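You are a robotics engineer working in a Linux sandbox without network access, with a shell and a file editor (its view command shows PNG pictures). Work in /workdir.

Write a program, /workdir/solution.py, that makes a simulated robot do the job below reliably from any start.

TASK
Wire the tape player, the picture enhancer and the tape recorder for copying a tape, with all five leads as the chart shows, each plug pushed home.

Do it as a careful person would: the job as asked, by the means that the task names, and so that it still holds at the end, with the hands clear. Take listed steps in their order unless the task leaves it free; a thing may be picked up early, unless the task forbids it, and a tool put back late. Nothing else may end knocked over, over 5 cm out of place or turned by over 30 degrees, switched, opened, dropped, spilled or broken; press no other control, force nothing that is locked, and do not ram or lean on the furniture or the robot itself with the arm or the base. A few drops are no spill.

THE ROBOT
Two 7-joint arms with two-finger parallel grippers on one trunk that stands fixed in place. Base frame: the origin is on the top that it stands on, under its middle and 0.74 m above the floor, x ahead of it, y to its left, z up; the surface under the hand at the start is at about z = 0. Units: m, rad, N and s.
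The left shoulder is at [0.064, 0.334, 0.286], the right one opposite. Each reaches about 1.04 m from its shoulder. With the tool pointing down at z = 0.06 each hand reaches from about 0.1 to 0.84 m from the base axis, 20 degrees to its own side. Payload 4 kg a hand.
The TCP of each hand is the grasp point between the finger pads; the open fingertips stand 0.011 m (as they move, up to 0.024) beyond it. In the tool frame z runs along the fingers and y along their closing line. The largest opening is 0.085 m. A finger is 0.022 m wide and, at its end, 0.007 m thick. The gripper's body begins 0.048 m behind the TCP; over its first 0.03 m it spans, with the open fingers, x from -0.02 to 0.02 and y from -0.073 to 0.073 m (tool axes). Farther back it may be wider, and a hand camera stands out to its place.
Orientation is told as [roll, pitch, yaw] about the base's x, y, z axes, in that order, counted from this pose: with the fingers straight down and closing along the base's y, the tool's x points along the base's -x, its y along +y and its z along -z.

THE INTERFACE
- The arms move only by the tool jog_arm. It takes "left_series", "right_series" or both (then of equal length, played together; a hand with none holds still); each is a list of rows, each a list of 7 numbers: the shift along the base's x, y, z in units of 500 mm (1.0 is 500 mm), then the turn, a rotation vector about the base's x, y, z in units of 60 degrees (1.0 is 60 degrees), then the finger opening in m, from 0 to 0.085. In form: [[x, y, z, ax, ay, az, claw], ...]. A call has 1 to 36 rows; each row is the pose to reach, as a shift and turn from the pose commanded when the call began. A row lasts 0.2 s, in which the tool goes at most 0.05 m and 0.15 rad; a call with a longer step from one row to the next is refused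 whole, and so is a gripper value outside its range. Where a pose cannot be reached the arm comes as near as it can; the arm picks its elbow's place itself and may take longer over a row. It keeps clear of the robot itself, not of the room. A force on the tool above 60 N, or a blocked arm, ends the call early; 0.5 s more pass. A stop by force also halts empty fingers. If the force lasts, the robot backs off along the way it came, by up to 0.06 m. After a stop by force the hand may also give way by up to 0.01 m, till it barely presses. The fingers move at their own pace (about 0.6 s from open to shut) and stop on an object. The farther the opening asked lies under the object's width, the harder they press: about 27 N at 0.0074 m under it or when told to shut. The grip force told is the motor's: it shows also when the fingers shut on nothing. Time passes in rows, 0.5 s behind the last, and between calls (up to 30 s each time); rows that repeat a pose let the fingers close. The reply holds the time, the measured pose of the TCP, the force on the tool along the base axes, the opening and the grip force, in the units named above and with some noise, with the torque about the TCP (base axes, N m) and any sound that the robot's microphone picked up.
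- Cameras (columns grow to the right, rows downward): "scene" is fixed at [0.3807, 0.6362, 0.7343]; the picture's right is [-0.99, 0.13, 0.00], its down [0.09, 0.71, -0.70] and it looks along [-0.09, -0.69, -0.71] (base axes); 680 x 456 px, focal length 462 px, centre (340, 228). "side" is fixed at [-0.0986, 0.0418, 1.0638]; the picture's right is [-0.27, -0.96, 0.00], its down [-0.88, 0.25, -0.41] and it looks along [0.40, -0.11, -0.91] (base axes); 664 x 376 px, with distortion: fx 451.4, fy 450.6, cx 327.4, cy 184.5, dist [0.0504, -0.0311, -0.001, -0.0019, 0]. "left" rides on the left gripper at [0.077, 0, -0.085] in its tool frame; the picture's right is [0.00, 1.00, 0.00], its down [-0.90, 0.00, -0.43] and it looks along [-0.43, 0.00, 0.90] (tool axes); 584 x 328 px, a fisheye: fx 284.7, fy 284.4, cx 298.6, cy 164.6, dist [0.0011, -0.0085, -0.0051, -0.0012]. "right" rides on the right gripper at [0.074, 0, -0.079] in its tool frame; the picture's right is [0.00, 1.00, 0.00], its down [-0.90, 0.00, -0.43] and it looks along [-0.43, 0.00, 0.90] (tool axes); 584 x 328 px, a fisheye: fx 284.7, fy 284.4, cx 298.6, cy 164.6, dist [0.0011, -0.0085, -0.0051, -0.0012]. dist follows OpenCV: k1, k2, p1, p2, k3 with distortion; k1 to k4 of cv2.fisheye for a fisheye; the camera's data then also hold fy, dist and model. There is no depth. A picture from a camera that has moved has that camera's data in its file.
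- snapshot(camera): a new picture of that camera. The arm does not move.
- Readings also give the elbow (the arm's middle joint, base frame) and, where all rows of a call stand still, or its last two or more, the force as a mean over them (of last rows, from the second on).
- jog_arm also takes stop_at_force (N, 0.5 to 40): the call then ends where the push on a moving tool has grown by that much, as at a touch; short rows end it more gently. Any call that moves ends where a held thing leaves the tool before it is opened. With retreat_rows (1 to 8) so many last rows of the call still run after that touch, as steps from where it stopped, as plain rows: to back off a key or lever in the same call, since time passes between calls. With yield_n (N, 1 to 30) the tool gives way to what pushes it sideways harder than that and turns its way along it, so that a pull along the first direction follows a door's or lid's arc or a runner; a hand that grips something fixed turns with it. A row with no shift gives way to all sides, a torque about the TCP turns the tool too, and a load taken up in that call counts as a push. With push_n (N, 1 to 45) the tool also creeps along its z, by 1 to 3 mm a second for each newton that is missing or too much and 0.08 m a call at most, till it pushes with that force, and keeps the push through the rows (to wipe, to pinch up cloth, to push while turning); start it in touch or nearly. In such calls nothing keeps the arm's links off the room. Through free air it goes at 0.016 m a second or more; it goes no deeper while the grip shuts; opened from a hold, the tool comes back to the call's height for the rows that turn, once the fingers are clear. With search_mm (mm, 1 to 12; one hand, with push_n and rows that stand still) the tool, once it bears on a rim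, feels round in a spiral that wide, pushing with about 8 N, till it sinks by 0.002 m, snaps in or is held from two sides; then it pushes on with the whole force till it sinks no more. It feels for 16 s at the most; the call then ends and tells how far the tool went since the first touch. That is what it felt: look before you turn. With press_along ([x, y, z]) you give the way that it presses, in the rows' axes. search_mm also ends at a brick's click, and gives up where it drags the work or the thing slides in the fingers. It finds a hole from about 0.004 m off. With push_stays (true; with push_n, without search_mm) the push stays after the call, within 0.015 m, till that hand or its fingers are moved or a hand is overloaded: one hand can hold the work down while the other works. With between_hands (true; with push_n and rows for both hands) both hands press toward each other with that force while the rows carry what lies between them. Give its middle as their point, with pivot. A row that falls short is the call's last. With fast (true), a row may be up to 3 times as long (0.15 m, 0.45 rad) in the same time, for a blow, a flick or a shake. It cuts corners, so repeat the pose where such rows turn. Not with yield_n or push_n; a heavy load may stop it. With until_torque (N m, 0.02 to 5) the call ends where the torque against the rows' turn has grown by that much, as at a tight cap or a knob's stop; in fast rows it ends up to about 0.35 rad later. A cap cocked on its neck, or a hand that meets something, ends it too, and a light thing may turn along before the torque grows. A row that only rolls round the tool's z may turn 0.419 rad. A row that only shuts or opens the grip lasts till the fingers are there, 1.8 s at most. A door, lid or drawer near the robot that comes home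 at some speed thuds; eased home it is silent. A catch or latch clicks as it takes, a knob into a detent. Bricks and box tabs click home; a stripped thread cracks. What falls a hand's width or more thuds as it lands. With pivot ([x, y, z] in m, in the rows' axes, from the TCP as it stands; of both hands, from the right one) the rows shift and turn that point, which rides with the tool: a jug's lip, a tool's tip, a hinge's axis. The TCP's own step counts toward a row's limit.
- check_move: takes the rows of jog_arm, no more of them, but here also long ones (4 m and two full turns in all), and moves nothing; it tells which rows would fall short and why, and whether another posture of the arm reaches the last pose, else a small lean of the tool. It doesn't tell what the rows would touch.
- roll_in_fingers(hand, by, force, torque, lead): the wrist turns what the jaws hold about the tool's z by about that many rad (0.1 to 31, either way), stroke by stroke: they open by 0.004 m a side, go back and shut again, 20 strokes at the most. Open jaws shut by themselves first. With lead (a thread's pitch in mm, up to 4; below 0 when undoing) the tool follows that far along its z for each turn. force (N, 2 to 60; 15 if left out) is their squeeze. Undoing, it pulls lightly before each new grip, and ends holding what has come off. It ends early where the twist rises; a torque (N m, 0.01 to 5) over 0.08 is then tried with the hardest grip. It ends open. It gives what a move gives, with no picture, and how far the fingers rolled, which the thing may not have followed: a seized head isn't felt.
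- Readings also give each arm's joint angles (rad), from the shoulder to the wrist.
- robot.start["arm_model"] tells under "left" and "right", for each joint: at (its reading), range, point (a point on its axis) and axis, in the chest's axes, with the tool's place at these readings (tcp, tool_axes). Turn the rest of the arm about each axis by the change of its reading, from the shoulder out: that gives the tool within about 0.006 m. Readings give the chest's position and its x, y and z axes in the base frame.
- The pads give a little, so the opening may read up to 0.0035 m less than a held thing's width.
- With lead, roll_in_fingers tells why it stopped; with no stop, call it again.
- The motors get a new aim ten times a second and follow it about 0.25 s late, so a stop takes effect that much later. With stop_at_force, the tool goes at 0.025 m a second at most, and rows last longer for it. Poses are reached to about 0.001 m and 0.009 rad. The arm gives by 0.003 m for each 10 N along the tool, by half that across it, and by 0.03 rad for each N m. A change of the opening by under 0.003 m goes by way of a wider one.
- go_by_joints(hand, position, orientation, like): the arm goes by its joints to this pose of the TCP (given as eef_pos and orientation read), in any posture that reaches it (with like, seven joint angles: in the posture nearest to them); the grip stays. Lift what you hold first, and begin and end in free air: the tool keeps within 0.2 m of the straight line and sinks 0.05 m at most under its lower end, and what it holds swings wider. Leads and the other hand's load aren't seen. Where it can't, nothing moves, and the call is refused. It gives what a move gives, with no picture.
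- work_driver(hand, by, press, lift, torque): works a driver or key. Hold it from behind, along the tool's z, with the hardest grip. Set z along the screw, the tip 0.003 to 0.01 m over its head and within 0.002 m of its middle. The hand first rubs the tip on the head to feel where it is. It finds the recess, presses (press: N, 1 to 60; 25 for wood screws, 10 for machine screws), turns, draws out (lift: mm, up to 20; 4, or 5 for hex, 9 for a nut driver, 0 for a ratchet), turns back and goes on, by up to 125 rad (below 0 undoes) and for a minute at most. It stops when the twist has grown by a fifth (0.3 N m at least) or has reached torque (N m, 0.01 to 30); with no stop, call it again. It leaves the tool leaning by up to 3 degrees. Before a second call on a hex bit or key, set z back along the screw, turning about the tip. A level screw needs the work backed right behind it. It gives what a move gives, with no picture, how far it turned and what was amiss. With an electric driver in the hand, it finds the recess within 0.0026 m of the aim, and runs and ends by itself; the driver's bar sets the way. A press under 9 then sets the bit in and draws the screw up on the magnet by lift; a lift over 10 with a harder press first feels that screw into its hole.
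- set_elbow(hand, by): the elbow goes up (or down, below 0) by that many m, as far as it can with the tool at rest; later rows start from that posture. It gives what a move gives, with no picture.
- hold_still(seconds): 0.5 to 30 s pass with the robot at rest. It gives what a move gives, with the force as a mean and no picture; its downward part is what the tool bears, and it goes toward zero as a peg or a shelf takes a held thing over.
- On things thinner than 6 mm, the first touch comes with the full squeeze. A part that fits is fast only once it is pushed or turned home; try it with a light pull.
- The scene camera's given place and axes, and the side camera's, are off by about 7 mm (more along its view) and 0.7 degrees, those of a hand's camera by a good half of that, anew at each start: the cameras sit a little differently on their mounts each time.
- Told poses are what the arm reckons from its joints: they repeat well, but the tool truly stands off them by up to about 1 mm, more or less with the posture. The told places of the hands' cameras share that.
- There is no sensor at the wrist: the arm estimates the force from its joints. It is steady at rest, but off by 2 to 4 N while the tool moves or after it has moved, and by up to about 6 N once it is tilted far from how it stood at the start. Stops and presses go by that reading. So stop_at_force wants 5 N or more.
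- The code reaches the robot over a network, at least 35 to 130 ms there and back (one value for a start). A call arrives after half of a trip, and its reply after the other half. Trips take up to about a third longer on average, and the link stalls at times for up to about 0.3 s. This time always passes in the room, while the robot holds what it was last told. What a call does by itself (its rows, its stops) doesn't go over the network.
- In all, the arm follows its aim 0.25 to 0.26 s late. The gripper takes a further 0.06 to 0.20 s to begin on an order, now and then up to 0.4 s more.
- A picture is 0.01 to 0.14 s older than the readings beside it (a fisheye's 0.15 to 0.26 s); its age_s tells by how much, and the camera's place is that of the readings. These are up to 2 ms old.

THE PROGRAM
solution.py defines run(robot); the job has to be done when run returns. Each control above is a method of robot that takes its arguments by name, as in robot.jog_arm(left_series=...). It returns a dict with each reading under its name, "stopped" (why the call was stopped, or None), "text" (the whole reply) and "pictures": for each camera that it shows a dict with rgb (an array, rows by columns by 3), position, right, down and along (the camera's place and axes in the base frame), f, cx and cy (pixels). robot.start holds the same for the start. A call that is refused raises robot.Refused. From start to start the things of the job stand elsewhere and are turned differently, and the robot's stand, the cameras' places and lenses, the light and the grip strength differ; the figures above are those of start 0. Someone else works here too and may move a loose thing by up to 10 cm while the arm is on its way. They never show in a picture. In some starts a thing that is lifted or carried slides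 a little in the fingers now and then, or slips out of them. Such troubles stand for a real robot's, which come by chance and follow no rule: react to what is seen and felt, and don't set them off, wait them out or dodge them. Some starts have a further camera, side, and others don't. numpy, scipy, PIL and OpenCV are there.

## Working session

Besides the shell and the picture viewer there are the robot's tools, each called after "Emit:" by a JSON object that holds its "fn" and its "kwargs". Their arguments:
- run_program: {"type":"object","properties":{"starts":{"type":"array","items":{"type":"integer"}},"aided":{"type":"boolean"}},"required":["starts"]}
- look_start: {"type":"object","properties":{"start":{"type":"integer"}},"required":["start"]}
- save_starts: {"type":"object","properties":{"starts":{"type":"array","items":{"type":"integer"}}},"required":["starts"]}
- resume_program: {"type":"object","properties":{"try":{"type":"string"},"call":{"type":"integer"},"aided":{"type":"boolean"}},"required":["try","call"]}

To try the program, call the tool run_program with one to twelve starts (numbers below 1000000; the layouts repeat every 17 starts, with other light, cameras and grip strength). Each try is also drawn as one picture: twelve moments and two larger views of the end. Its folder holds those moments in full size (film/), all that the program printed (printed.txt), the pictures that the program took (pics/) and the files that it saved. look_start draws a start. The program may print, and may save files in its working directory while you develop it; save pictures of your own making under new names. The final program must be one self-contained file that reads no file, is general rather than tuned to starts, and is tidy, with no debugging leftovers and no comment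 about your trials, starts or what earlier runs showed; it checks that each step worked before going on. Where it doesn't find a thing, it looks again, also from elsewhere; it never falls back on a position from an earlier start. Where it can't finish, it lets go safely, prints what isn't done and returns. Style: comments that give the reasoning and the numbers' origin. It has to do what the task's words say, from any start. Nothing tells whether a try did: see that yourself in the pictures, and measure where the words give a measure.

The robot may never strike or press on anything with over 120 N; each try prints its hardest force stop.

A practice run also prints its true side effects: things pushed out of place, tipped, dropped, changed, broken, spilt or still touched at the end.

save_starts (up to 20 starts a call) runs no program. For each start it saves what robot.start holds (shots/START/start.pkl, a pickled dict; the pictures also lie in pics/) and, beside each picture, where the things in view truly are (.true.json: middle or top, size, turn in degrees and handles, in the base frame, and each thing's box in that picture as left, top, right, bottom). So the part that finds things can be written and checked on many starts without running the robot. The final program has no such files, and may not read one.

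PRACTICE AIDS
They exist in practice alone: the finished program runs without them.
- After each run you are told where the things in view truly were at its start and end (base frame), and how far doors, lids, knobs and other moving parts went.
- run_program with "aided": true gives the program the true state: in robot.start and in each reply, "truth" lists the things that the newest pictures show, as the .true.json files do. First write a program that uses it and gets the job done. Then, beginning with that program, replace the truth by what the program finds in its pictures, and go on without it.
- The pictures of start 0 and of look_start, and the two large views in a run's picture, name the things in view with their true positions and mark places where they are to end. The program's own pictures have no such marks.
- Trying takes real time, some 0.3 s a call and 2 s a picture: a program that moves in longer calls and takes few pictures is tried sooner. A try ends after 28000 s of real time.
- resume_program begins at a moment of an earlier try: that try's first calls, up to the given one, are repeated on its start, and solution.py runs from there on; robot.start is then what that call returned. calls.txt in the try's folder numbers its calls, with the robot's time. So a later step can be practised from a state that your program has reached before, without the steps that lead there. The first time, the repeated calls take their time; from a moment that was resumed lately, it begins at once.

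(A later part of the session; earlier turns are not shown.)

```bash
cd /workdir && cat src/60_body.py
```

```text
# ---------------------------------------------------------------------------------------------
# Moving without touching
# ---------------------------------------------------------------------------------------------

READY_GAP = 0.024      # empty hands stay nearly shut: so they are slim and hide little
JOINT_SLACK = 0.10     # rad; nearer to a joint's end the arm swings its elbow on its own
JOINT_WEIGHT = np.array([1.5, 2, 1.5, 1.5, 1, 1, 0.8])   # big joints swing more of the arm
PARKED = np.array([0, -0.2, 0, 0.8, 0, 1.85, 0])         # arm upright, hand 0.7 m high


class Setback(Exception):
    """A step did not work; the caller looks afresh and tries again."""


def joint_line(*corners):
    return np.concatenate([np.linspace(a, b, int(np.abs(b - a).max() / 0.04) + 2)
                           for a, b in zip(corners, corners[1:])])


class Room:
    """What the arms must keep off."""

    def __init__(self, devices, columns):
        self.devices, self.columns = devices, columns
        # The table is square to the robot and stands in a corner, with the row of devices in
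        # the middle of its 1.25 m width. The chart on its stand is right behind them.
        middle = np.mean([d.place[:2] for d in devices.values()], 0)
        self.wall = middle[1] - 0.60
        self.back = middle[0] + 0.20
        self.table = np.array([[0.0, self.wall], [self.back, middle[1] + 0.60]])
        self.seated = {}    # the sockets with a plug in them, and the way that its cable leans
        self.chart = np.array([middle[0] + 0.19, middle[1], 0.0])

    def furniture(self, points):
        """Distance from the walls (a lamp hangs high on the back one), the chart and the robot's
        own camera mast with its foot and head."""
        return np.minimum.reduce([
            points[..., 1] - self.wall, self.back - 0.15 * ramp(points[..., 2], 0.55, 0.75) - points[..., 0],
            box_distance(points - self.chart, (0.06, 0.25, 0.38)),
            box_distance(points - [-0.025, 0, 0], (0.10, 0.045, 0.115)),
            segment_distance(points, (-0.01, 0, 0.11), (-0.17, 0, 0.73)) - 0.025,
            norm(points - [-0.14, 0, 0.83]) - 0.10])

    def socket(self, socket):
        return self.devices[socket[0]].socket(socket[1])

    def front(self, socket):
        return -self.devices[socket[0]].frame[:3, 0]

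    def support(self, points):
        """The height of the table or device top that lies under each point."""
        return np.maximum.reduce([d.size[2] * d.covers(points) for d in self.devices.values()])

    def hides(self, eye, points):
        """Whether a device stands between the eye and each point."""
        hidden = np.zeros(np.shape(points)[:-1], bool)
        for device, share in itertools.product(self.devices.values(), (0.5, 1)):
            way = (share * device.size[2] - points[..., 2]) / (eye[2] - points[..., 2])
            hidden |= (way > 0) & device.covers(points + way[..., None] * (eye - points))
        return hidden

    def in_sight(self, eye, point):
        """Whether a plug at the point shows whole from the eye."""
        return self.work(point + np.outer(np.linspace(0.15, 1, 30), eye - point)).min() > 0.008

    def behind_seated_plug(self, eye, point, colour):
        return any(segment_distance(self.socket(socket) + np.outer([0.005, 0.015, 0.025], EZ), eye, point).min() < 0.009
                   for socket in CHART[colour] if socket in self.seated)

    def arches(self, points):
        """Distance from where the cables of seated plugs are likely to be. A cable rises about
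        0.065 m over its plug before it bends down; between two plugs, a short one stands as an
        arch and a long one sags."""
        curves = [np.full((4, 3), -1.0)]
        for colour, pair in CHART.items():
            tails = [self.socket(s) + PLUG_LENGTH * EZ for s in pair if s in self.seated]
            for tail, way in zip(tails, (self.seated[s] for s in pair if s in self.seated)):
                curves.append(tail + np.outer([0, 0.085, 0.085, 0], EZ) + np.outer([0, 0, 0.06, 0.08], way))
            if len(tails) == 2:
                rise = (0.17 if CABLE_LENGTH[colour] < 0.4 else 0.02) * EZ
                curves.append([tails[0], tails[0] + rise, tails[1] + rise, tails[1]])
        t = np.linspace(0, 1, 24)[:, None]
        bezier = [1, 3, 3, 1] * t ** np.arange(4) * (1 - t) ** np.arange(4)[::-1]
        return cKDTree((bezier @ np.array(curves)).reshape(-1, 3)).query(points, distance_upper_bound=0.1)[0].clip(0, 0.1)

    def canopy(self, points):
        """Distance from all the room that those cables may take up, whichever way they lean."""
        distance = np.ones(np.shape(points)[:-1])
        for colour, pair in CHART.items():
            tails = [self.socket(s) + PLUG_LENGTH * EZ for s in pair if s in self.seated]
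            if len(tails) == 2:
                height = 0.13 if CABLE_LENGTH[colour] < 0.4 else 0.09
                distance = np.minimum(distance, segment_distance(points, *tails) - height)
            elif tails:
                distance = np.minimum(distance, norm(points - tails[0] * [1, 1, 0]) - 0.2)
        return distance

    def work(self, points):
        """Distance from what the hands work close to: the table, the devices, the plugs that
        stand in them, and the columns on which the arms stand."""
        distances = [points[..., 2]] + [d.distance(points) for d in self.devices.values()]
        distances += [segment_distance(points, foot, foot + 0.16 * EZ) - 0.056 for foot in self.columns]
        for foot in map(self.socket, self.seated):
            distances.append(segment_distance(points, foot, foot + (PLUG_LENGTH - 0.004) * EZ) - BARREL_RADIUS)
        return np.minimum.reduce(distances)


class Body:
    """The robot: its readings, its cameras, and moves that are checked before they are made."""

    def __init__(self, robot):
        self.robot, self.reading = robot, robot.start
        chest = pose(robot.start["chest position"], np.eye(3))   # the trunk is fixed and upright
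        self.arms = {h: Arm(robot.start["arm_model"][h], chest) for h in HANDS}
        self.cameras = {h: Camera(h) for h in HANDS}
        self.opening = {h: READY_GAP for h in HANDS}
        self.first_views = [View(robot.start["pictures"][h], self.cameras[h], self.in_view(h)) for h in HANDS]
        self.told_mount = {h: np.linalg.inv(self.tool(h)) @ view.told
                           for h, view in zip(HANDS, self.first_views)}
        self.room = self.tracker = None
        self.snaps = self.pops = 0
        self.random = np.random.default_rng(0)

    def call(self, control, **arguments):
        try:
            reply = getattr(self.robot, control)(**arguments)
        except self.robot.Refused as refusal:
            raise Setback(f"the robot refused: {refusal}")
        # A plug snaps as it comes home, and pops as it leaves its seat.
        heard = " ".join(re.findall(r"heard:.*", reply["text"]))
        self.snaps, self.pops = self.snaps + heard.count("snap"), self.pops + heard.count("pop")
        return reply

    def tool(self, hand):
        axes = Rotation.from_euler("xyz", self.reading[hand + "_orientation"]).as_matrix()
        return pose(self.reading[hand + "_eef_pos"], axes @ FINGERS_DOWN)

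    def joints(self, hand):
        return np.array(self.reading[hand + "_joint angles"])

    def gap(self, hand):
        return self.reading[hand + "_finger_gap"]

    def force(self, hand):
        return np.array(self.reading.get(hand + "_mean force", self.reading[hand + "_wrist_force"]))

    # Checks

    def shape(self, hand, q):
        """The whole arm as balls, the hand coarsely: centres for each posture, and radii."""
        arm = self.arms[hand]
        points, _, tool = arm.forward(q)
        return (np.concatenate([arm.link_centres(points), carried(tool, HAND_HULL[:, :3])], 1),
                np.r_[arm.radii, HAND_HULL[:, 3]])

    def spare(self, hand, q, other=None):
        """For each posture, the room that is left beyond a safe distance from the furniture,
        from the other arm (at posture `other`) and from the arm's own column; and the same for
        the links above the hand from the table and the devices. Below 0 the posture won't do."""
        centres, radii = self.shape(hand, q)
        links, column = len(Arm.LINKS), Arm.COLUMN
        if other is None:
            other = self.joints(OTHER[hand])
        rival, _ = self.shape(OTHER[hand], other[None])
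        moving, size = centres[:, column:], radii[column:]
        squares = (moving ** 2).sum(-1)[..., None] + (rival[0] ** 2).sum(-1) - 2 * moving @ rival[0].T
        between = np.sqrt(np.abs(squares)) - size[:, None] - radii
        own = (norm(centres[:, links - 2:, None] - centres[:, None, :column + 2])
               - radii[links - 2:, None] - radii[:column + 2])
        for distances in (between, own):   # near the columns, the hand's fine shape is checked
            distances[:, -len(HAND_HULL):, :3] += 0.03
        return np.minimum.reduce([
            (self.room.furniture(moving) - size).min(1) - 0.018,
            (self.room.work(centres[:, column:links]) - radii[column:links]).min(1) - 0.008,
            between.min((1, 2)) - 0.025, own.min((1, 2)) - 0.02,
            0.2 * (self.arms[hand].slack(q) - JOINT_SLACK)])

    def headroom(self, tools):
        """How much more than a safe height hands at these poses have over the work."""
        centres = carried(tools, HAND_HULL[:, :3])
        return (np.minimum(self.room.work(centres) - 0.04, self.room.canopy(centres)) - HAND_HULL[:, 3]).min(-1)

    def aloft(self, tool):
        """The pose straight above this one that has a safe height."""
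        raised = [shifted(tool, rise * EZ) for rise in np.arange(0.03, 0.28, 0.02)]
        return raised[np.argmax(np.r_[self.headroom(raised)[:-1] > 0, True])]

    def spare_aloft(self, hand, q, other=None):
        return np.minimum(self.spare(hand, q, other), self.headroom(self.arms[hand].forward(q)[2]))

    def clearance(self, tools, balls):
        """For hands at these poses, with their fine shape: the least distance from the work,
        and how deep they reach into the arches. The fingertips may come down onto a surface,
        so they count as 4 mm higher than they are."""
        centres = carried(tools, balls[:, :3])
        centres[..., 2] += 0.004 * (balls[:, 2] > 0.005)
        return ((self.room.work(centres) - balls[:, 3]).min(-1),
                np.maximum(balls[:, 3] + 0.005 - self.room.arches(centres), 0).max(-1))

    def rehearse(self, hand, q, paths, other=None):
        """Follows each path of poses from its posture: the least room to spare on it."""
        least = np.full(len(q), np.inf)
        q, alive = q.copy(), np.arange(len(q))
        for k in range(max(map(len, paths), default=0)):
            alive = np.array([i for i in alive if k < len(paths[i]) and least[i] > -0.03], int)
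            if not len(alive):
                break
            q[alive], left = self.arms[hand].follow(q[alive], np.array([paths[i][k] for i in alive]), 2)
            spare = np.where(left < 0.003, self.spare(hand, q[alive], other), -1)
            least[alive] = np.minimum(least[alive], spare)
        return least

    # Moves

    def series(self, hand, here, path):
        rows = [[*(p[:3, 3] - here[:3, 3]) / 0.5,
                 *rotvec(p[:3, :3] @ here[:3, :3].T) / np.radians(60), self.opening[hand]] for p in path]
        return {hand + "_series": np.array(rows).tolist()}

    def jog(self, hand, path, **options):
        """Plays the poses as rows. They are told from the measured pose, so that the arm's
        small standing error is taken out as well."""
        here = self.tool(hand)
        for first in range(0, len(path), 36):
            part = path[first:first + 36]
            self.reading = self.call("jog_arm", **self.series(hand, here, part), **options)
            if self.reading["stopped"]:
                break
            here = part[-1]
        return self.reading["stopped"]

    def move(self, hand, *poses, step=0.045, **options):
        """Goes through the poses on straight lines; ends at rest, ready for a picture."""
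        path = steps_through([self.tool(hand), *poses], step)
        q = self.joints(hand)[None]
        # Plans keep the safe distances; the real arm may use up a part of them.
        if self.rehearse(hand, q, [path])[0] < min(self.spare(hand, q)[0] - 0.003, -0.012):
            raise Setback("the arm has no room for that move")
        stopped = self.jog(hand, path + path[-1:], **options)
        if not options and (stopped or np.abs(self.tool(hand) - path[-1]).max() > 0.03):
            raise Setback(f"the {hand} arm did not get there ({stopped})")
        return stopped

    def heave(self, path, squeeze):
        """Both hands squeeze what is between them and take its middle through the poses."""
        rows = {**self.series("left", path[0], path), **self.series("right", path[0], path)}
        pivot = (path[0] - self.tool("right"))[:3, 3].tolist()
        self.reading = self.call("jog_arm", **rows, pivot=pivot, between_hands=True, push_n=squeeze)
        return self.reading["stopped"]

    def grip(self, hand, opening):
        self.opening[hand] = opening
        self.jog(hand, [self.tool(hand)] * 2)

    def clear_way(self, hand, line):
        """Whether the arm stays in free air on this close-set line of postures. An end that is
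        itself near to something may be left or reached, no more."""
        spare = self.spare_aloft(hand, line)
        gone = np.r_[0, np.cumsum(np.abs(np.diff(line, axis=0)).max(1))]
        allowed = np.minimum(min(0, spare[0]) * ramp(gone, 0.64, 0.32),
                             min(0, spare[-1]) * ramp(gone[-1] - gone, 0.64, 0.32))
        return (spare >= allowed - 0.003).all()

    def route(self, hand, goals):
        """Postures that lead on clear straight lines of the joints to one of the goals, the
        earlier the better."""
        arm, first = self.arms[hand], self.joints(hand)

        def clear(*corners):
            return self.clear_way(hand, joint_line(first, *corners))

        def raised(q):
            return arm.follow(q[None], shifted(arm.forward(q[None])[2][0], 0.12 * EZ), 4)[0][0]

        for goal in goals:
            if clear(goal):
                return [goal]
        for goal in goals:
            a, b = raised(first), raised(goal)
            for vias in ([a], [b], [a, b]):
                if clear(*vias, goal):
                    return vias + [goal]
        for goal in goals[:3]:
            a, b = raised(first), raised(goal)
            vias = (a + (b - a) * self.random.uniform(0.2, 0.8, (1500, 1))
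                    + self.random.normal(size=(1500, 7)) * self.random.uniform(0.1, 0.8, (1500, 1)))
            vias = vias[self.spare_aloft(hand, vias) > 0.01]
            effort = norm((vias - a) * JOINT_WEIGHT) + norm((vias - b) * JOINT_WEIGHT)
            for via in vias[np.argsort(effort)[:600:3]]:
                for corners in ([via], [a, via, b]):
                    if clear(*corners, goal):
                        return corners + [goal]
        return None

    def reach(self, hand, *goals):
        """Goes to one of these postures; the other arm makes way if it has to."""
        free = [goal for goal in goals if self.spare(hand, goal[None])[0] > -0.002]
        route = self.route(hand, free)
        if route is None or len(route) > 1:
            self.park(OTHER[hand])
            route = self.route(hand, goals)
        if route is None:
            raise Setback(f"no clear way for the {hand} arm")
        self.travel(hand, route)

    def travel(self, hand, route):
        """Takes the empty hand along a route. Rows are twice as fast as go_by_joints, but leave
        the elbow to the arm: they serve for as long as it goes a clear way, as foreseen."""
        arm = self.arms[hand]
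        goal, line = route[-1], joint_line(self.joints(hand), *route)
        tools = arm.forward(line)[2]
        swings = norm(rotvec(tools[1:, :3, :3] @ tools[:-1, :3, :3].transpose(0, 2, 1)))
        rows = np.r_[0, np.cumsum(np.maximum.reduce([norm(np.diff(tools[:, :3, 3], axis=0)) / 0.046,
                                                     np.abs(np.diff(line, axis=0)).max(1) / 0.18,
                                                     swings / 0.135]))]
        marks = np.linspace(0, rows[-1], int(rows[-1]) + 2)[1:]
        path = list(arm.forward(np.array([np.interp(marks, rows, joint) for joint in line.T]).T)[2])
        foreseen = [self.joints(hand)]
        for tool in path:
            foreseen.append(arm.follow(foreseen[-1][None], tool, 3)[0][0])
        if np.abs(np.diff(foreseen, axis=0)).max() < 0.3 and self.clear_way(hand, joint_line(*foreseen, goal)):
            for part in np.array_split(np.arange(len(path)), len(path) // 20 + 1):
                if self.jog(hand, steps_through([self.tool(hand)] + [path[i] for i in part])):
                    raise Setback(f"the {hand} arm was stopped ({self.reading['stopped']})")
                if np.abs(self.joints(hand) - foreseen[part[-1] + 1]).max() > 0.2:
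                    break
            if (np.abs(self.joints(hand) - goal).max() < 0.6
                    and np.abs(self.tool(hand) - path[-1]).max() < 0.03):
                return
            route = self.route(hand, [goal])
        self.go_by_joints(hand, route)

    def go_by_joints(self, hand, route):
        while route:
            line = np.linspace(self.joints(hand), route[0], 13)
            tools = self.arms[hand].forward(line)[2]
            way = tools[:, :3, 3]
            # Beyond its bounds the robot would take a way of its own, unchecked here.
            if (segment_distance(way, way[0], way[-1]).max() > 0.12
                    or way[:, 2].min() < min(way[0, 2], way[-1, 2]) - 0.035):
                route.insert(0, line[6])
                continue
            target = route.pop(0)
            angles = Rotation.from_matrix(tools[-1, :3, :3] @ FINGERS_DOWN).as_euler("xyz")
            self.reading = self.call("go_by_joints", hand=hand, position=way[-1].tolist(),
                                     orientation=angles.tolist(), like=target.tolist())
            if self.reading["stopped"] or np.abs(self.joints(hand) - target).max() > 0.4:
                raise Setback(f"the {hand} arm did not get there ({self.reading['stopped']})")

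    def in_view(self, hand):
        """The parts of the robot that may stand before this hand's camera, as balls."""
        fingers = hand_balls(self.gap(hand))
        own, radii = self.shape(hand, self.joints(hand)[None])
        other, _ = self.shape(OTHER[hand], self.joints(OTHER[hand])[None])
        return np.r_[np.c_[outward(self.tool(hand), fingers[:, :3]), fingers[:, 3]],
                     np.c_[own[0], radii][:len(Arm.LINKS)], np.c_[other[0], radii]]

    def view(self, hand):
        picture = self.call("snapshot", camera=hand)["pictures"][hand]
        view = View(picture, self.cameras[hand], self.in_view(hand))
        if self.tracker:
            self.tracker.learn(view)
        return view

    def mount(self, hand):
        """The hand camera's pose in tool axes."""
        return self.told_mount[hand] @ self.cameras[hand].correction

    def park(self, hand):
        """Draws the arm up over its own column, where it is in nobody's way, if it can."""
        if np.abs(self.joints(hand) - PARKED)[:6].max() > 0.1:
            goal = np.r_[PARKED[:6], np.clip(self.joints(hand)[6], -2, 2)]
            route = self.route(hand, [goal])
            if route and np.abs(self.tool(hand) - self.arms[hand].forward(goal[None])[2][0])[:3, 2:].max() > 0.03:
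                self.travel(hand, route)

    def look_at(self, hand, target, eyes, tops=level(np.arange(0, 2 * np.pi, np.pi / 6))):
        """A picture of the target from one of the places `eyes`, the one that is nearest for
        the arm; None if it reaches none. `tops` are the ways that the picture's top may point."""
        goals, arm, now = [], self.arms[hand], self.joints(hand)
        for eye, top in itertools.product(eyes, tops):
            along = unit(target - eye)
            right = unit(np.cross(along, top))
            # The fingers hide the picture's foot, so the target is put above its middle.
            axes = np.c_[right, np.cross(along, right), along] @ turn(-0.17 * EX)
            goals.append(pose(eye, axes) @ np.linalg.inv(self.mount(hand)))
        goals = [goal for goal, spare in zip(goals, self.headroom(np.reshape(goals, (-1, 4, 4)))) if spare > 0.003]
        if not goals:
            return None
        q, left = arm.follow(np.tile(now, (len(goals), 1)), np.array(goals), 14)
        q = q[(left < 1e-3) & (self.spare(hand, q, PARKED) > 0.01)]
        if len(q) < 3:
            q = np.r_[q, arm.postures(goals)[1]]
            q = q[self.spare(hand, q, PARKED) > 0.005]
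        if not len(q):
            return None
        self.reach(hand, *q[np.argsort(norm((q - now) * JOINT_WEIGHT))[:6]])
        self.jog(hand, [self.tool(hand)])   # a picture is up to 0.26 s old
        return self.view(hand)
```

```bash
cd /workdir && cat src/70_plan.py src/75_heave.py
```

```text
# ---------------------------------------------------------------------------------------------
# Planning a carry
# ---------------------------------------------------------------------------------------------
# A plug lies flat and has to go in upright. So the fingers shut across it with the hand leaning
# back over the cable; a quarter turn forward then stands it on its pin, with the hand still
# above the device. What is held has a frame: x along the lead toward the pin, z toward the hand.
# Choices are ranked by costs, scaled so that 1 is a marked drawback.

GRIP_STATION = 0.0195   # behind the barrel's face; the pads then clear the device by 4 mm
HOVER = 0.012           # of the pin's tip over the device
LEAST_CLEARANCE = 0.003


def hold(lean, depth, reverse=False):
    """The tool's pose in the frame of what it holds. It leans toward the cable by `lean`, and
    the pads' lowest corner reaches `depth` past the lead's axis. The camera is on the pin's
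    side unless `reverse`."""
    sin, cos = np.sin(abs(lean)), np.cos(lean)
    # The pads touch the lead from `first` to `last`, counted from that corner.
    first = -depth * sin / cos
    last = min(depth * cos / max(sin, 1e-6), 2 * PAD_HALF * cos + (depth - 2 * PAD_HALF * sin) * sin / cos)
    last = depth * cos / sin if depth < 2 * PAD_HALF * sin else last
    way = 1 if lean >= 0 else -1
    x, z = np.array([cos, 0, way * sin]), np.array([way * sin, 0, -cos])
    tcp = np.array([-way * (first + last) / 2, 0, -depth]) + way * PAD_HALF * x - PAD_END * z
    return aligned(tcp, -x if reverse else x, z)


@dataclass(eq=False)
class Grasp:
    frame: np.ndarray     # of the lead, once the shutting fingers have turned it straight
    hold: np.ndarray
    station: float        # how far along the lead from the barrel's face
    gap: float            # of the fingers as they come down
    kind: tuple           # grasps of a kind are alike for the arm
    cost: float

    @property
    def tool(self):
        return self.frame @ self.hold

    @property
    def width(self):
        return 2 * (BARREL_RADIUS if self.station < BARREL_LENGTH else CABLE_RADIUS)


@dataclass(eq=False)
class Carry:
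    grasp: Grasp
    end: np.ndarray       # the frame that the lead is brought to
    cost: float
    way_in: list = None   # the tool's poses: aloft, just over the lead, and at it
    way: list = None      # ... from the lift to just over the end
    way_out: list = None  # ... and from the end back aloft
    hand: str = None
    posture: np.ndarray = None

    @property
    def path(self):
        return steps_through(self.way_in + self.way + self.way_out)


class Planner:
    """Finds the ways in which one plug, as just seen, can be carried."""

    def __init__(self, body, plug, cable, ground, whim):
        self.body, self.room = body, body.room
        self.plug, self.cable, self.ground = plug, cable, ground
        self.whim = whim   # a random part of the costs, so that a failure is not just repeated

    def grasps(self, stations, leans, skews, reversals):
        """The grasps that have room, the best of each kind. Skewed ones fit in nearer to a
        device; the flat pads turn the light plug straight as they shut."""
        found = []
        for (station, point, along), roll in itertools.product(stations, np.radians(np.arange(-150, 181, 30))):
            radius = BARREL_RADIUS if station <= PLUG_LENGTH else CABLE_RADIUS
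            frame = aligned(point, along, EZ + 0.001 * EX) @ pose(0, turn(roll * EX))
            raised = self.room.work(point) - radius
            if roll and raised < 0.003:
                continue
            # The deeper the hold, the less an error of the height matters.
            depths = {radius - 0.0004: 0.0} if raised < 0.001 else {0.006: 0.3, 0.008: 0.0, 0.0095: -0.2}
            for lean, skew, reverse, depth in itertools.product(np.radians(leans), np.radians(skews), reversals, depths):
                gap = round(2 * radius + 0.010 + 0.022 * abs(np.sin(skew)), 3)
                found.append(Grasp(frame @ pose(0, turn(skew * EZ)), hold(lean, depth, reverse), station, gap,
                                   (round(station / 0.05), roll, lean, skew, reverse),
                                   4 * skew ** 2 + depths[depth] + 0.6 * (radius < BARREL_RADIUS) + 8 * station))
        for gap, width in {(g.gap, g.width) for g in found}:
            group = [g for g in found if (g.gap, g.width) == (gap, width)]
            tools, balls = np.array([g.tool for g in group]), hand_balls(gap)
            clear, arch = self.body.clearance(tools, balls)
            tips = np.concatenate([b[b[:, 2] > -0.005] for b in (balls, hand_balls(width))])
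            pinch = (self.ground.distance(carried(tools, tips[:, :3])) - tips[:, 3]).min(1)
            costs = (0.6 * ramp(clear, 0.005, LEAST_CLEARANCE) + 25 * arch + 60 * self.push(tools, balls)
                     + 0.5 * ramp(pinch, 0.005, 0) + 4 * ramp(pinch, 0, -0.003))
            for grasp, cost, fits in zip(group, costs, clear > LEAST_CLEARANCE):
                grasp.cost += cost + self.whim * self.body.random.random() if fits else np.inf
        best = {g.kind: g for g in sorted(found, key=lambda g: -g.cost) if np.isfinite(g.cost)}
        return sorted(best.values(), key=lambda g: g.cost)

    def cable_stations(self):
        """Places to take the cable. Where it is low the fingers go right down to the surface,
        since its height is known less well than that."""
        stations = []
        for i in range(2, len(self.cable) - 2, 2):
            point, along = self.cable[i].copy(), self.cable[i - 2] - self.cable[i + 2]
            if point[2] < self.room.support(point) + 0.012:
                point[2], along[2] = self.room.support(point) + CABLE_RADIUS, 0
            stations.append((PLUG_LENGTH + i * CABLE_STEP, point, unit(along)))
        return stations

    def ends(self, socket, held):
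        """The frames in which a plug that is held so can stand in the socket, and their costs."""
        foot, partner = self.room.socket(socket), PARTNER[socket]
        first = partner not in self.room.seated
        # The cable bends away from the hand. It should bend toward the lead's other socket,
        # and also toward the front while the other plug still lies there.
        best_side = heading(unit(foot - self.room.socket(partner)) - 0.5 * first * self.room.front(socket))
        sides = np.arange(0, 2 * np.pi, np.pi / 12)
        ends = np.array([aligned(foot + GRIP_STATION * EZ, -EZ, side) for side in level(sides)])
        clear, arch = self.body.clearance(ends @ held, hand_balls(READY_GAP))
        # From a hand that is low the camera doesn't see the ring.
        costs = (25 * arch + 0.3 * ramp(clear, 0.008, 0.004) + 0.7 * (0.85 - held[0, 2])
                 + (0.5 if first else 0.15) * wrap(sides - best_side) ** 2
                 + self.whim * self.body.random.random(len(sides)))
        return ends[clear > 0.004], costs[clear > 0.004]

    def seating(self, socket, limit=3.5):
        """The best carry that ends in the socket, or None."""
        plug = self.plug
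        grasps = self.grasps([(GRIP_STATION, plug.point(GRIP_STATION), plug.axis)],
                             (58, 50, 42, 32, 22, 12), (0, -12, 12, -24, 24), (False,))
        carries = [Carry(grasp, end, grasp.cost + cost) for grasp in grasps[:30]
                   for end, cost in zip(*self.ends(socket, grasp.hold)) if grasp.cost + cost < limit + self.whim]
        # Coming from the front, the plug passes no standing ones, and keeps its mate off the devices.
        over = (PIN_LENGTH[plug.colour] + HOVER) * EZ
        before = (0.05 if PARTNER[socket] in self.room.seated else 0.09) * self.room.front(socket)
        return self.best(carries, lambda carry, arm: self.lift(carry, arm, over + before, over))

    def pressing(self, socket):
        """The best way to a hold on a plug that stands in the socket, or None."""
        carries = []
        for lean in np.radians((55, 35)):
            held = hold(lean, BARREL_RADIUS + 0.002)
            for side, (end, cost) in enumerate(zip(*self.ends(socket, held))):
                grasp = Grasp(shifted(end, 0.005 * EZ), held, GRIP_STATION, READY_GAP, (lean, side), 0)
                carries.append(Carry(grasp, end, cost))
        return self.best(carries, lambda carry, arm: replace(carry, way=[]))

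    def shifting(self, socket):
        """The best carry to a place from which the plug can be seated, or None. For this the
        hand may lean any way, and take the cable where the plug is hemmed in."""
        plug = self.plug
        stations = [(behind, plug.point(behind), plug.axis) for behind in (0.013, 0.007, GRIP_STATION)]
        stations += self.cable_stations()
        grasps = self.grasps(stations, (0, -25, 25, -50, 50), (0, -25, 25), (False, True))[:60]
        for centre, axis, pull in self.resting_places(socket) if grasps else []:
            laid = Plug(plug.colour, centre, axis)
            # Let go, a plug swings round by up to 20 degrees toward where its cable pulls.
            sprung = Plug(plug.colour, centre, unit(axis + 0.4 * unit(pull)))
            if not all(Planner(self.body, p, p.tail, self.ground, 0).seating(socket, limit)
                       for p, limit in ((laid, 2.0), (sprung, 2.6))):
                continue
            carries = [Carry(g, aligned(laid.point(g.station) + self.rest_height(g) * EZ, axis, EZ), g.cost)
                       for g in grasps]
            # A plug that hangs from the fingers is set down first, and its cable laid behind it.
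            carry = self.best(carries, lambda c, arm: self.lift(
                c, arm, (0.025 + c.grasp.station) * EZ + 0.5 * (c.grasp.station - 0.013) * axis, 0.02 * EZ))
            if carry:
                return carry
        return None

    @staticmethod
    def rest_height(grasp):
        """How far above a lying plug's axis this hold ends, with the fingertips just clear."""
        corners = outward(grasp.hold, [(PAD_HALF, 0, PAD_END), (-PAD_HALF, 0, PAD_END)])
        return max(0, -corners[:, 2].min() - BARREL_RADIUS) + 0.001

    def resting_places(self, socket):
        """Free, flat places with room for the hand, that the cable can reach:
        (centre, axis, the way from the cable's far part to there)."""
        plug, room, partner = self.plug, self.room, PARTNER[socket]
        spots = self.ground.points[::9, ::9].reshape(-1, 3) + (BARREL_RADIUS - CABLE_RADIUS) * EZ
        spots = spots[(self.ground.freedom(spots) > 0.015) & (norm(spots - plug.centre) > 0.01)]
        axes = np.tile(level(np.arange(0, 2 * np.pi, np.pi / 8)), (len(spots), 1))
        centres = np.repeat(spots, 16, 0)
        tails, on_table = centres - 0.025 * axes, centres[:, 2] < 0.02
        if partner in room.seated:
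            # The arch takes up about 0.09 m of the cable, and the way down to the table more.
            anchor, reach = room.socket(partner), CABLE_LENGTH[plug.colour] - np.where(on_table, 0.125, 0.09)
        else:
            anchor, reach = self.cable[-1] + 0.1 * unit(self.cable[-1] - plug.centre), 1.0
        pull = (tails - anchor) * [1, 1, 0]
        free = np.minimum.reduce([self.ground.freedom(centres + ahead * axes) for ahead in (0.012, -0.005, -0.02)])
        columns = np.minimum.reduce([norm(centres - foot) for foot in room.columns])
        frames = np.tile(np.eye(4), (len(axes), 1, 1))
        frames[:, :3, 0], frames[:, :3, 1], frames[:, :3, 3] = axes, np.cross(EZ, axes), centres - 0.0065 * axes
        costs = (4 * norm(centres - plug.centre) + 0.3 * (1 - axes @ plug.axis) + 2 * (1 - (axes * unit(pull)).sum(1))
                 + ramp(free, 0.032, 0.018) + 1.5 * ramp(columns, 0.24, 0.12) + 2 * ramp(room.furniture(centres), 0.17, 0.06)
                 + ramp(norm(pull), 0.14, 0.07) + (2.0 if plug.colour == "white" else 0.3) * ~on_table
                 + self.whim * self.body.random.random(len(axes)))
        order = np.argsort(costs)
        order = order[((free > 0.016) & (norm(pull) < reach))[order]][:1200]
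        if not len(order):
            return
        costs[order] += np.min([self.drawback(socket, frames[order], lean) for lean in np.radians((55, 40, 25))], 0)
        for _ in range(8):
            best = order[costs[order].argmin()]
            yield centres[best], axes[best], pull[best]
            costs += 10 * (norm(centres - centres[best]) + 0.08 * norm(axes - axes[best]) < 0.06)

    def drawback(self, socket, frames, lean):
        """A quick estimate of what it costs to seat plugs that lie in these frames."""
        body, held = self.body, hold(lean, BARREL_RADIUS)
        ends, end_costs = self.ends(socket, held)
        # The plug may settle a little off, so the hand needs its room with some to spare.
        tools = frames @ hold(lean, -0.01)
        clear, arch = body.clearance(tools, hand_balls(READY_GAP + 0.02))
        reach = np.full(len(frames), 9.0)
        for hand, arm in body.arms.items() if len(ends) else []:
            index, q = arm.postures(ends @ held)
            wrists, span = arm.wrist(tools), arm.span(tools)
            free = np.minimum(norm((wrists - body.arms[OTHER[hand]].points[0])[:, :2]) - 0.07, self.room.furniture(wrists))
            reach = np.minimum(reach, end_costs[index[body.spare(hand, q, PARKED) > 0.005]].min(initial=9)
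                               + 3 * (ramp(span, 0.33, 0.28) + ramp(span, 0.66, 0.72) + ramp(free, 0.12, 0.07)))
        return 3 * ramp(clear, 0.018, 0) + 25 * arch + reach

    def swinging(self, socket):
        """The best carry that swings the cable of a seated plug, and with it the free one, out
        onto the open table; or None. It is let go in the air, once the free plug has touched down."""
        room, foot = self.room, self.room.socket(socket)
        grasps = self.grasps(self.cable_stations()[:10], (0, -25, 25, -50, 50), (0,), (False, True))
        ways, carries = level(np.arange(0, 2 * np.pi, np.pi / 12)), []
        for grasp in grasps[:40]:
            length = PLUG_LENGTH + len(self.cable) * CABLE_STEP - grasp.station
            rest = max(CABLE_LENGTH[self.plug.colour] - length, 0) + PLUG_LENGTH
            height = np.clip(0.5 * rest, 0.03, 0.1)
            # The bend over the seated plug takes up about 0.06 m.
            reach = np.sqrt(max((length - 0.06) ** 2 - (foot[2] + PLUG_LENGTH - height) ** 2, 0.005))
            places = foot * [1, 1, 0] + reach * ways
            landings = places + 0.05 * ways
            free = np.minimum.reduce([room.furniture(landings) - 0.06]
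                                     + [norm(landings - column) - 0.12 for column in room.columns]
                                     + [device.distance(landings) for device in room.devices.values()])
            for way, place, cost in zip(ways, places, 4 * ramp(free, 0.12, 0.03)):
                spin = wrap(heading(way) - heading(grasp.frame[:3, 3] - foot))
                axes, along = turn(spin * EZ) @ grasp.frame[:3, :3], unit(way - 0.7 * EZ)
                tip = Rotation.align_vectors([along], [axes[:, 0]])[0]
                if cost < 3:
                    carries.append(Carry(grasp, pose(place + height * EZ, tip.as_matrix() @ axes),
                                         grasp.cost + cost + 0.4 * abs(spin) + 0.4 * tip.magnitude()))
        return self.best(carries, lambda carry, arm: self.lift(carry, arm, 0.06 * EZ, 0.02 * EZ))

    def pinned(self):
        """The device that stands on the cable, and the cable's likely course under it; or None."""
        cable = np.r_[self.plug.point([0, 0.02]), self.cable]
        onward = unit((cable[-1] - cable[-14:][0]) * [1, 1, 0])
        for point in np.r_[self.cable, cable[-1] + np.outer(np.arange(0, 0.06, CABLE_STEP), onward)]:
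            for device in self.room.devices.values():
                if point[2] < 0.015 and device.distance(point) < 0.004:
                    return device, point + np.outer(np.arange(0, 0.25, 0.005), onward)
        return None

    def with_approach(self, carry):
        """The carry with its ways in and out; None if there is no room for them."""
        body, grasp, last = self.body, carry.grasp, carry.end @ carry.grasp.hold
        near = shifted(grasp.tool, 0.025 * grasp.frame[:3, 2])
        way_in = [body.aloft(near), near, grasp.tool]
        tools, balls = steps_through(way_in, 0.008), hand_balls(grasp.gap)
        if body.clearance(tools, balls)[0].min() < LEAST_CLEARANCE:
            return None
        # Drawn well back along their length, the fingers slip out of any loop of the cable.
        for back in (0.08, 0.055, 0.03):
            off = shifted(last, 0.02 * carry.end[:3, 2] - back * last[:3, 2])
            way_out = [last, off, body.aloft(off)]
            hull = outward(off, np.r_[HAND_HULL[:, :3], [WRIST]])
            if (body.clearance(steps_through(way_out, 0.008), hand_balls(READY_GAP))[0].min() > LEAST_CLEARANCE
                    and (back < 0.04 or self.room.furniture(hull).min() > 0.085)):
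                return replace(carry, way_in=way_in, way_out=way_out, cost=carry.cost + 20 * self.push(tools, balls).max())
        return None

    def push(self, tools, balls):
        """How far hands at these poses would push the plug's own cable aside."""
        distance = cKDTree(self.cable).query(carried(tools, balls[:, :3]), distance_upper_bound=0.05)[0]
        return np.maximum(balls[:, 3] + CABLE_RADIUS - distance, 0).max(1)

    def lift(self, carry, arm, *stops):
        """The carry with its way through the air; None if there is no room for one.
        `stops` are the last two places that it passes, counted from its end."""
        grasp = carry.grasp
        # The lead is tipped the short way and turned about the upright, both at once.
        start, arrival = grasp.frame[:3, 3], carry.end[:3, 3] + stops[0]
        whole = Rotation.from_matrix(carry.end[:3, :3] @ grasp.frame[:3, :3].T)
        spin = wrap(2 * np.arctan2(*whole.as_quat()[2:])) * EZ
        tip = rotvec(turn(-spin) @ whole.as_matrix())
        ahead = np.array([min(grasp.station, GRIP_STATION) + a for a in (0.006, -0.007, -0.02)])
        held = np.c_[inward(grasp.hold, np.outer(ahead, EX)), [0.006] * 3]
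        balls = np.r_[hand_balls(grasp.width), held]
        shares = np.linspace(0, 1, 7)
        for height in np.unique(np.maximum(max(start[2] + 0.025, arrival[2] - 0.02), [0, 0.10, 0.125, 0.16, 0.19])):
            a, b = np.r_[start[:2], height], np.r_[arrival[:2], max(height, arrival[2])]
            frames = [pose(a + s * (b - a), turn(s * spin) @ turn(s * tip) @ grasp.frame[:3, :3]) for s in shares]
            way = [frame @ grasp.hold for frame in frames + [shifted(carry.end, stops[1])]]
            if arm.span(way).min() < 0.295:
                continue
            clear, arch = self.body.clearance(steps_through(way, 0.012, 0.08), balls)
            if clear.min() > 0.008:
                return replace(carry, way=way, cost=carry.cost + 10 * arch.max() + 5 * max(height - 0.125, 0))
        return None

    def best(self, carries, with_way, rivals=dict.fromkeys(HANDS, PARKED)):
        """Of the carries that an arm can make from end to end in one posture, the best.
        `rivals` names the hands to try, each with the posture of the other arm meanwhile."""
        body, postures, best = self.body, {}, None
        carries, approached = sorted(carries, key=lambda c: c.cost), functools.cache(self.with_approach)

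        def ends(carry):
            return ((carry.grasp.kind, shifted(carry.grasp.tool, 0.05 * EZ)),
                    (tuple(np.round((carry.end @ carry.grasp.hold)[:3] * 25).ravel()), carry.end @ carry.grasp.hold))

        for first in range(0, len(carries), 16):
            batch = carries[first:first + 16]
            if best and batch[0].cost > best.cost - 0.4:
                break
            for hand, rival in rivals.items():
                arm = body.arms[hand]
                new = {key: tool for carry in batch for key, tool in ends(carry) if (hand, key) not in postures}
                if new:
                    index, q = arm.postures(list(new.values()))
                    fits = body.spare(hand, q, rival) > -0.005
                    postures.update({(hand, key): q[fits & (index == i)] for i, key in enumerate(new)})
                laid_out = [with_way(approached(carry), arm) for carry in batch
                            if all(len(postures[hand, key]) for key, _ in ends(carry)) and approached(carry)]
                tries = [(carry, q) for carry in laid_out if carry for q in postures[hand, carry.grasp.kind]]
                if not tries:
                    continue
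                paths = {carry: carry.path for carry in {carry for carry, _ in tries}}
                q, _ = arm.follow(np.array([q for _, q in tries]), np.array([c.way_in[0] for c, _ in tries]), 4)
                spares = body.rehearse(hand, q, [paths[carry] for carry, _ in tries], rival)
                efforts = norm((q - body.joints(hand)) * JOINT_WEIGHT)
                for (carry, _), posture, spare, effort in zip(tries, q, spares, efforts):
                    cost = carry.cost + 0.08 * effort + 0.6 * ramp(spare, 0.025, 0)
                    if spare > 0 and (best is None or cost < best.cost):
                        best = replace(carry, cost=cost, hand=hand, posture=posture)
        return best


# ---------------------------------------------------------------------------------------------
# Lifting a device off a cable
# ---------------------------------------------------------------------------------------------
# A device may stand on a lead. Pulled, the cable would only wedge behind a foot; so both hands
# raise the device's front and set it down just behind the cable.

def place_behind(room, device, course, first):
    """The device at the place that best clears the cable's course, within 0.04 m of where it
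    stood at first (0.05 m are allowed) and off its neighbours and the chart."""
    others = [d for d in room.devices.values() if d is not device]
    margins = 0.014 - 0.1 * norm(course - course[0])   # the further on, the less sure the course

    def cost(moved):
        outline, away = moved.outline(), moved.place - first
        crowding = (ramp(min(d.distance(outline).min() for d in others), 0.015, 0.005)
                    + ramp(box_distance(outline - room.chart, (0.06, 0.22, 1)).min(), 0.002, -0.01))
        return (max((margins - moved.distance(course)).max(), 0) + 0.03 * crowding
                + 0.3 * norm(away[:2]) + 0.02 * abs(away[2]) + (norm(away[:2]) > 0.04))

    shifts = itertools.product(np.arange(0, 0.04, 0.004), (-0.01, 0, 0.01), np.radians(np.arange(-16, 17, 2)))
    return min((Device(device.name, *(device.place + shift)) for shift in shifts), key=cost)


def side_holds(body, hand, device, motion):
    """Ways to set the shut fingertips against the device's side, near its front, and to follow
    its motion from there: (the poses aloft, beside it and at it; the arm's posture aloft)."""
    side, balls = 1 if hand == "left" else -1, hand_balls(0.0)
    out = side * device.frame[:3, 1]
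    for under_top, lean in itertools.product((0.028, 0.02, 0.013), np.radians((20, 30, 12, 40))):
        back, up = np.cos(lean) * EZ + np.sin(lean) * out, np.sin(lean) * EZ - np.cos(lean) * out
        spot = outward(device.frame, device.size * [-0.5, side / 2, 1] + [0.03, 0, -under_top])
        for camera in (up, -up):
            tool = aligned(spot + PAD_END * back - PAD_HALF * up, camera, -back)
            way = [body.aloft(shifted(tool, 0.003 * out)), shifted(tool, 0.003 * out), tool]
            if body.clearance(steps_through(way[:2], 0.005), balls)[0].min() > 0.002:
                q = body.arms[hand].postures(way[:1])[1]
                spare = body.rehearse(hand, q, [steps_through(way + [motion @ tool])] * len(q), PARKED)
                yield from ((way, q[i]) for i in np.argsort(-spare)[:3] if spare[i] > 0.005)


def clasp(body, device, motion):
    """A side hold for each hand, such that the arms keep apart; or None."""
    holds = [list(itertools.islice(side_holds(body, hand, device, motion), 12)) for hand in HANDS]
    for left, right in itertools.product(*holds):
        lowered = [body.arms[hand].follow(q[None], way[2], 8)[0][0] for hand, (way, q) in zip(HANDS, (left, right))]
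        if all(body.spare("left", np.array([left[1], lowered[0]]), q).min() > 0.005 for q in (right[1], lowered[1])):
            return dict(zip(HANDS, (left, right)))
    return None
```

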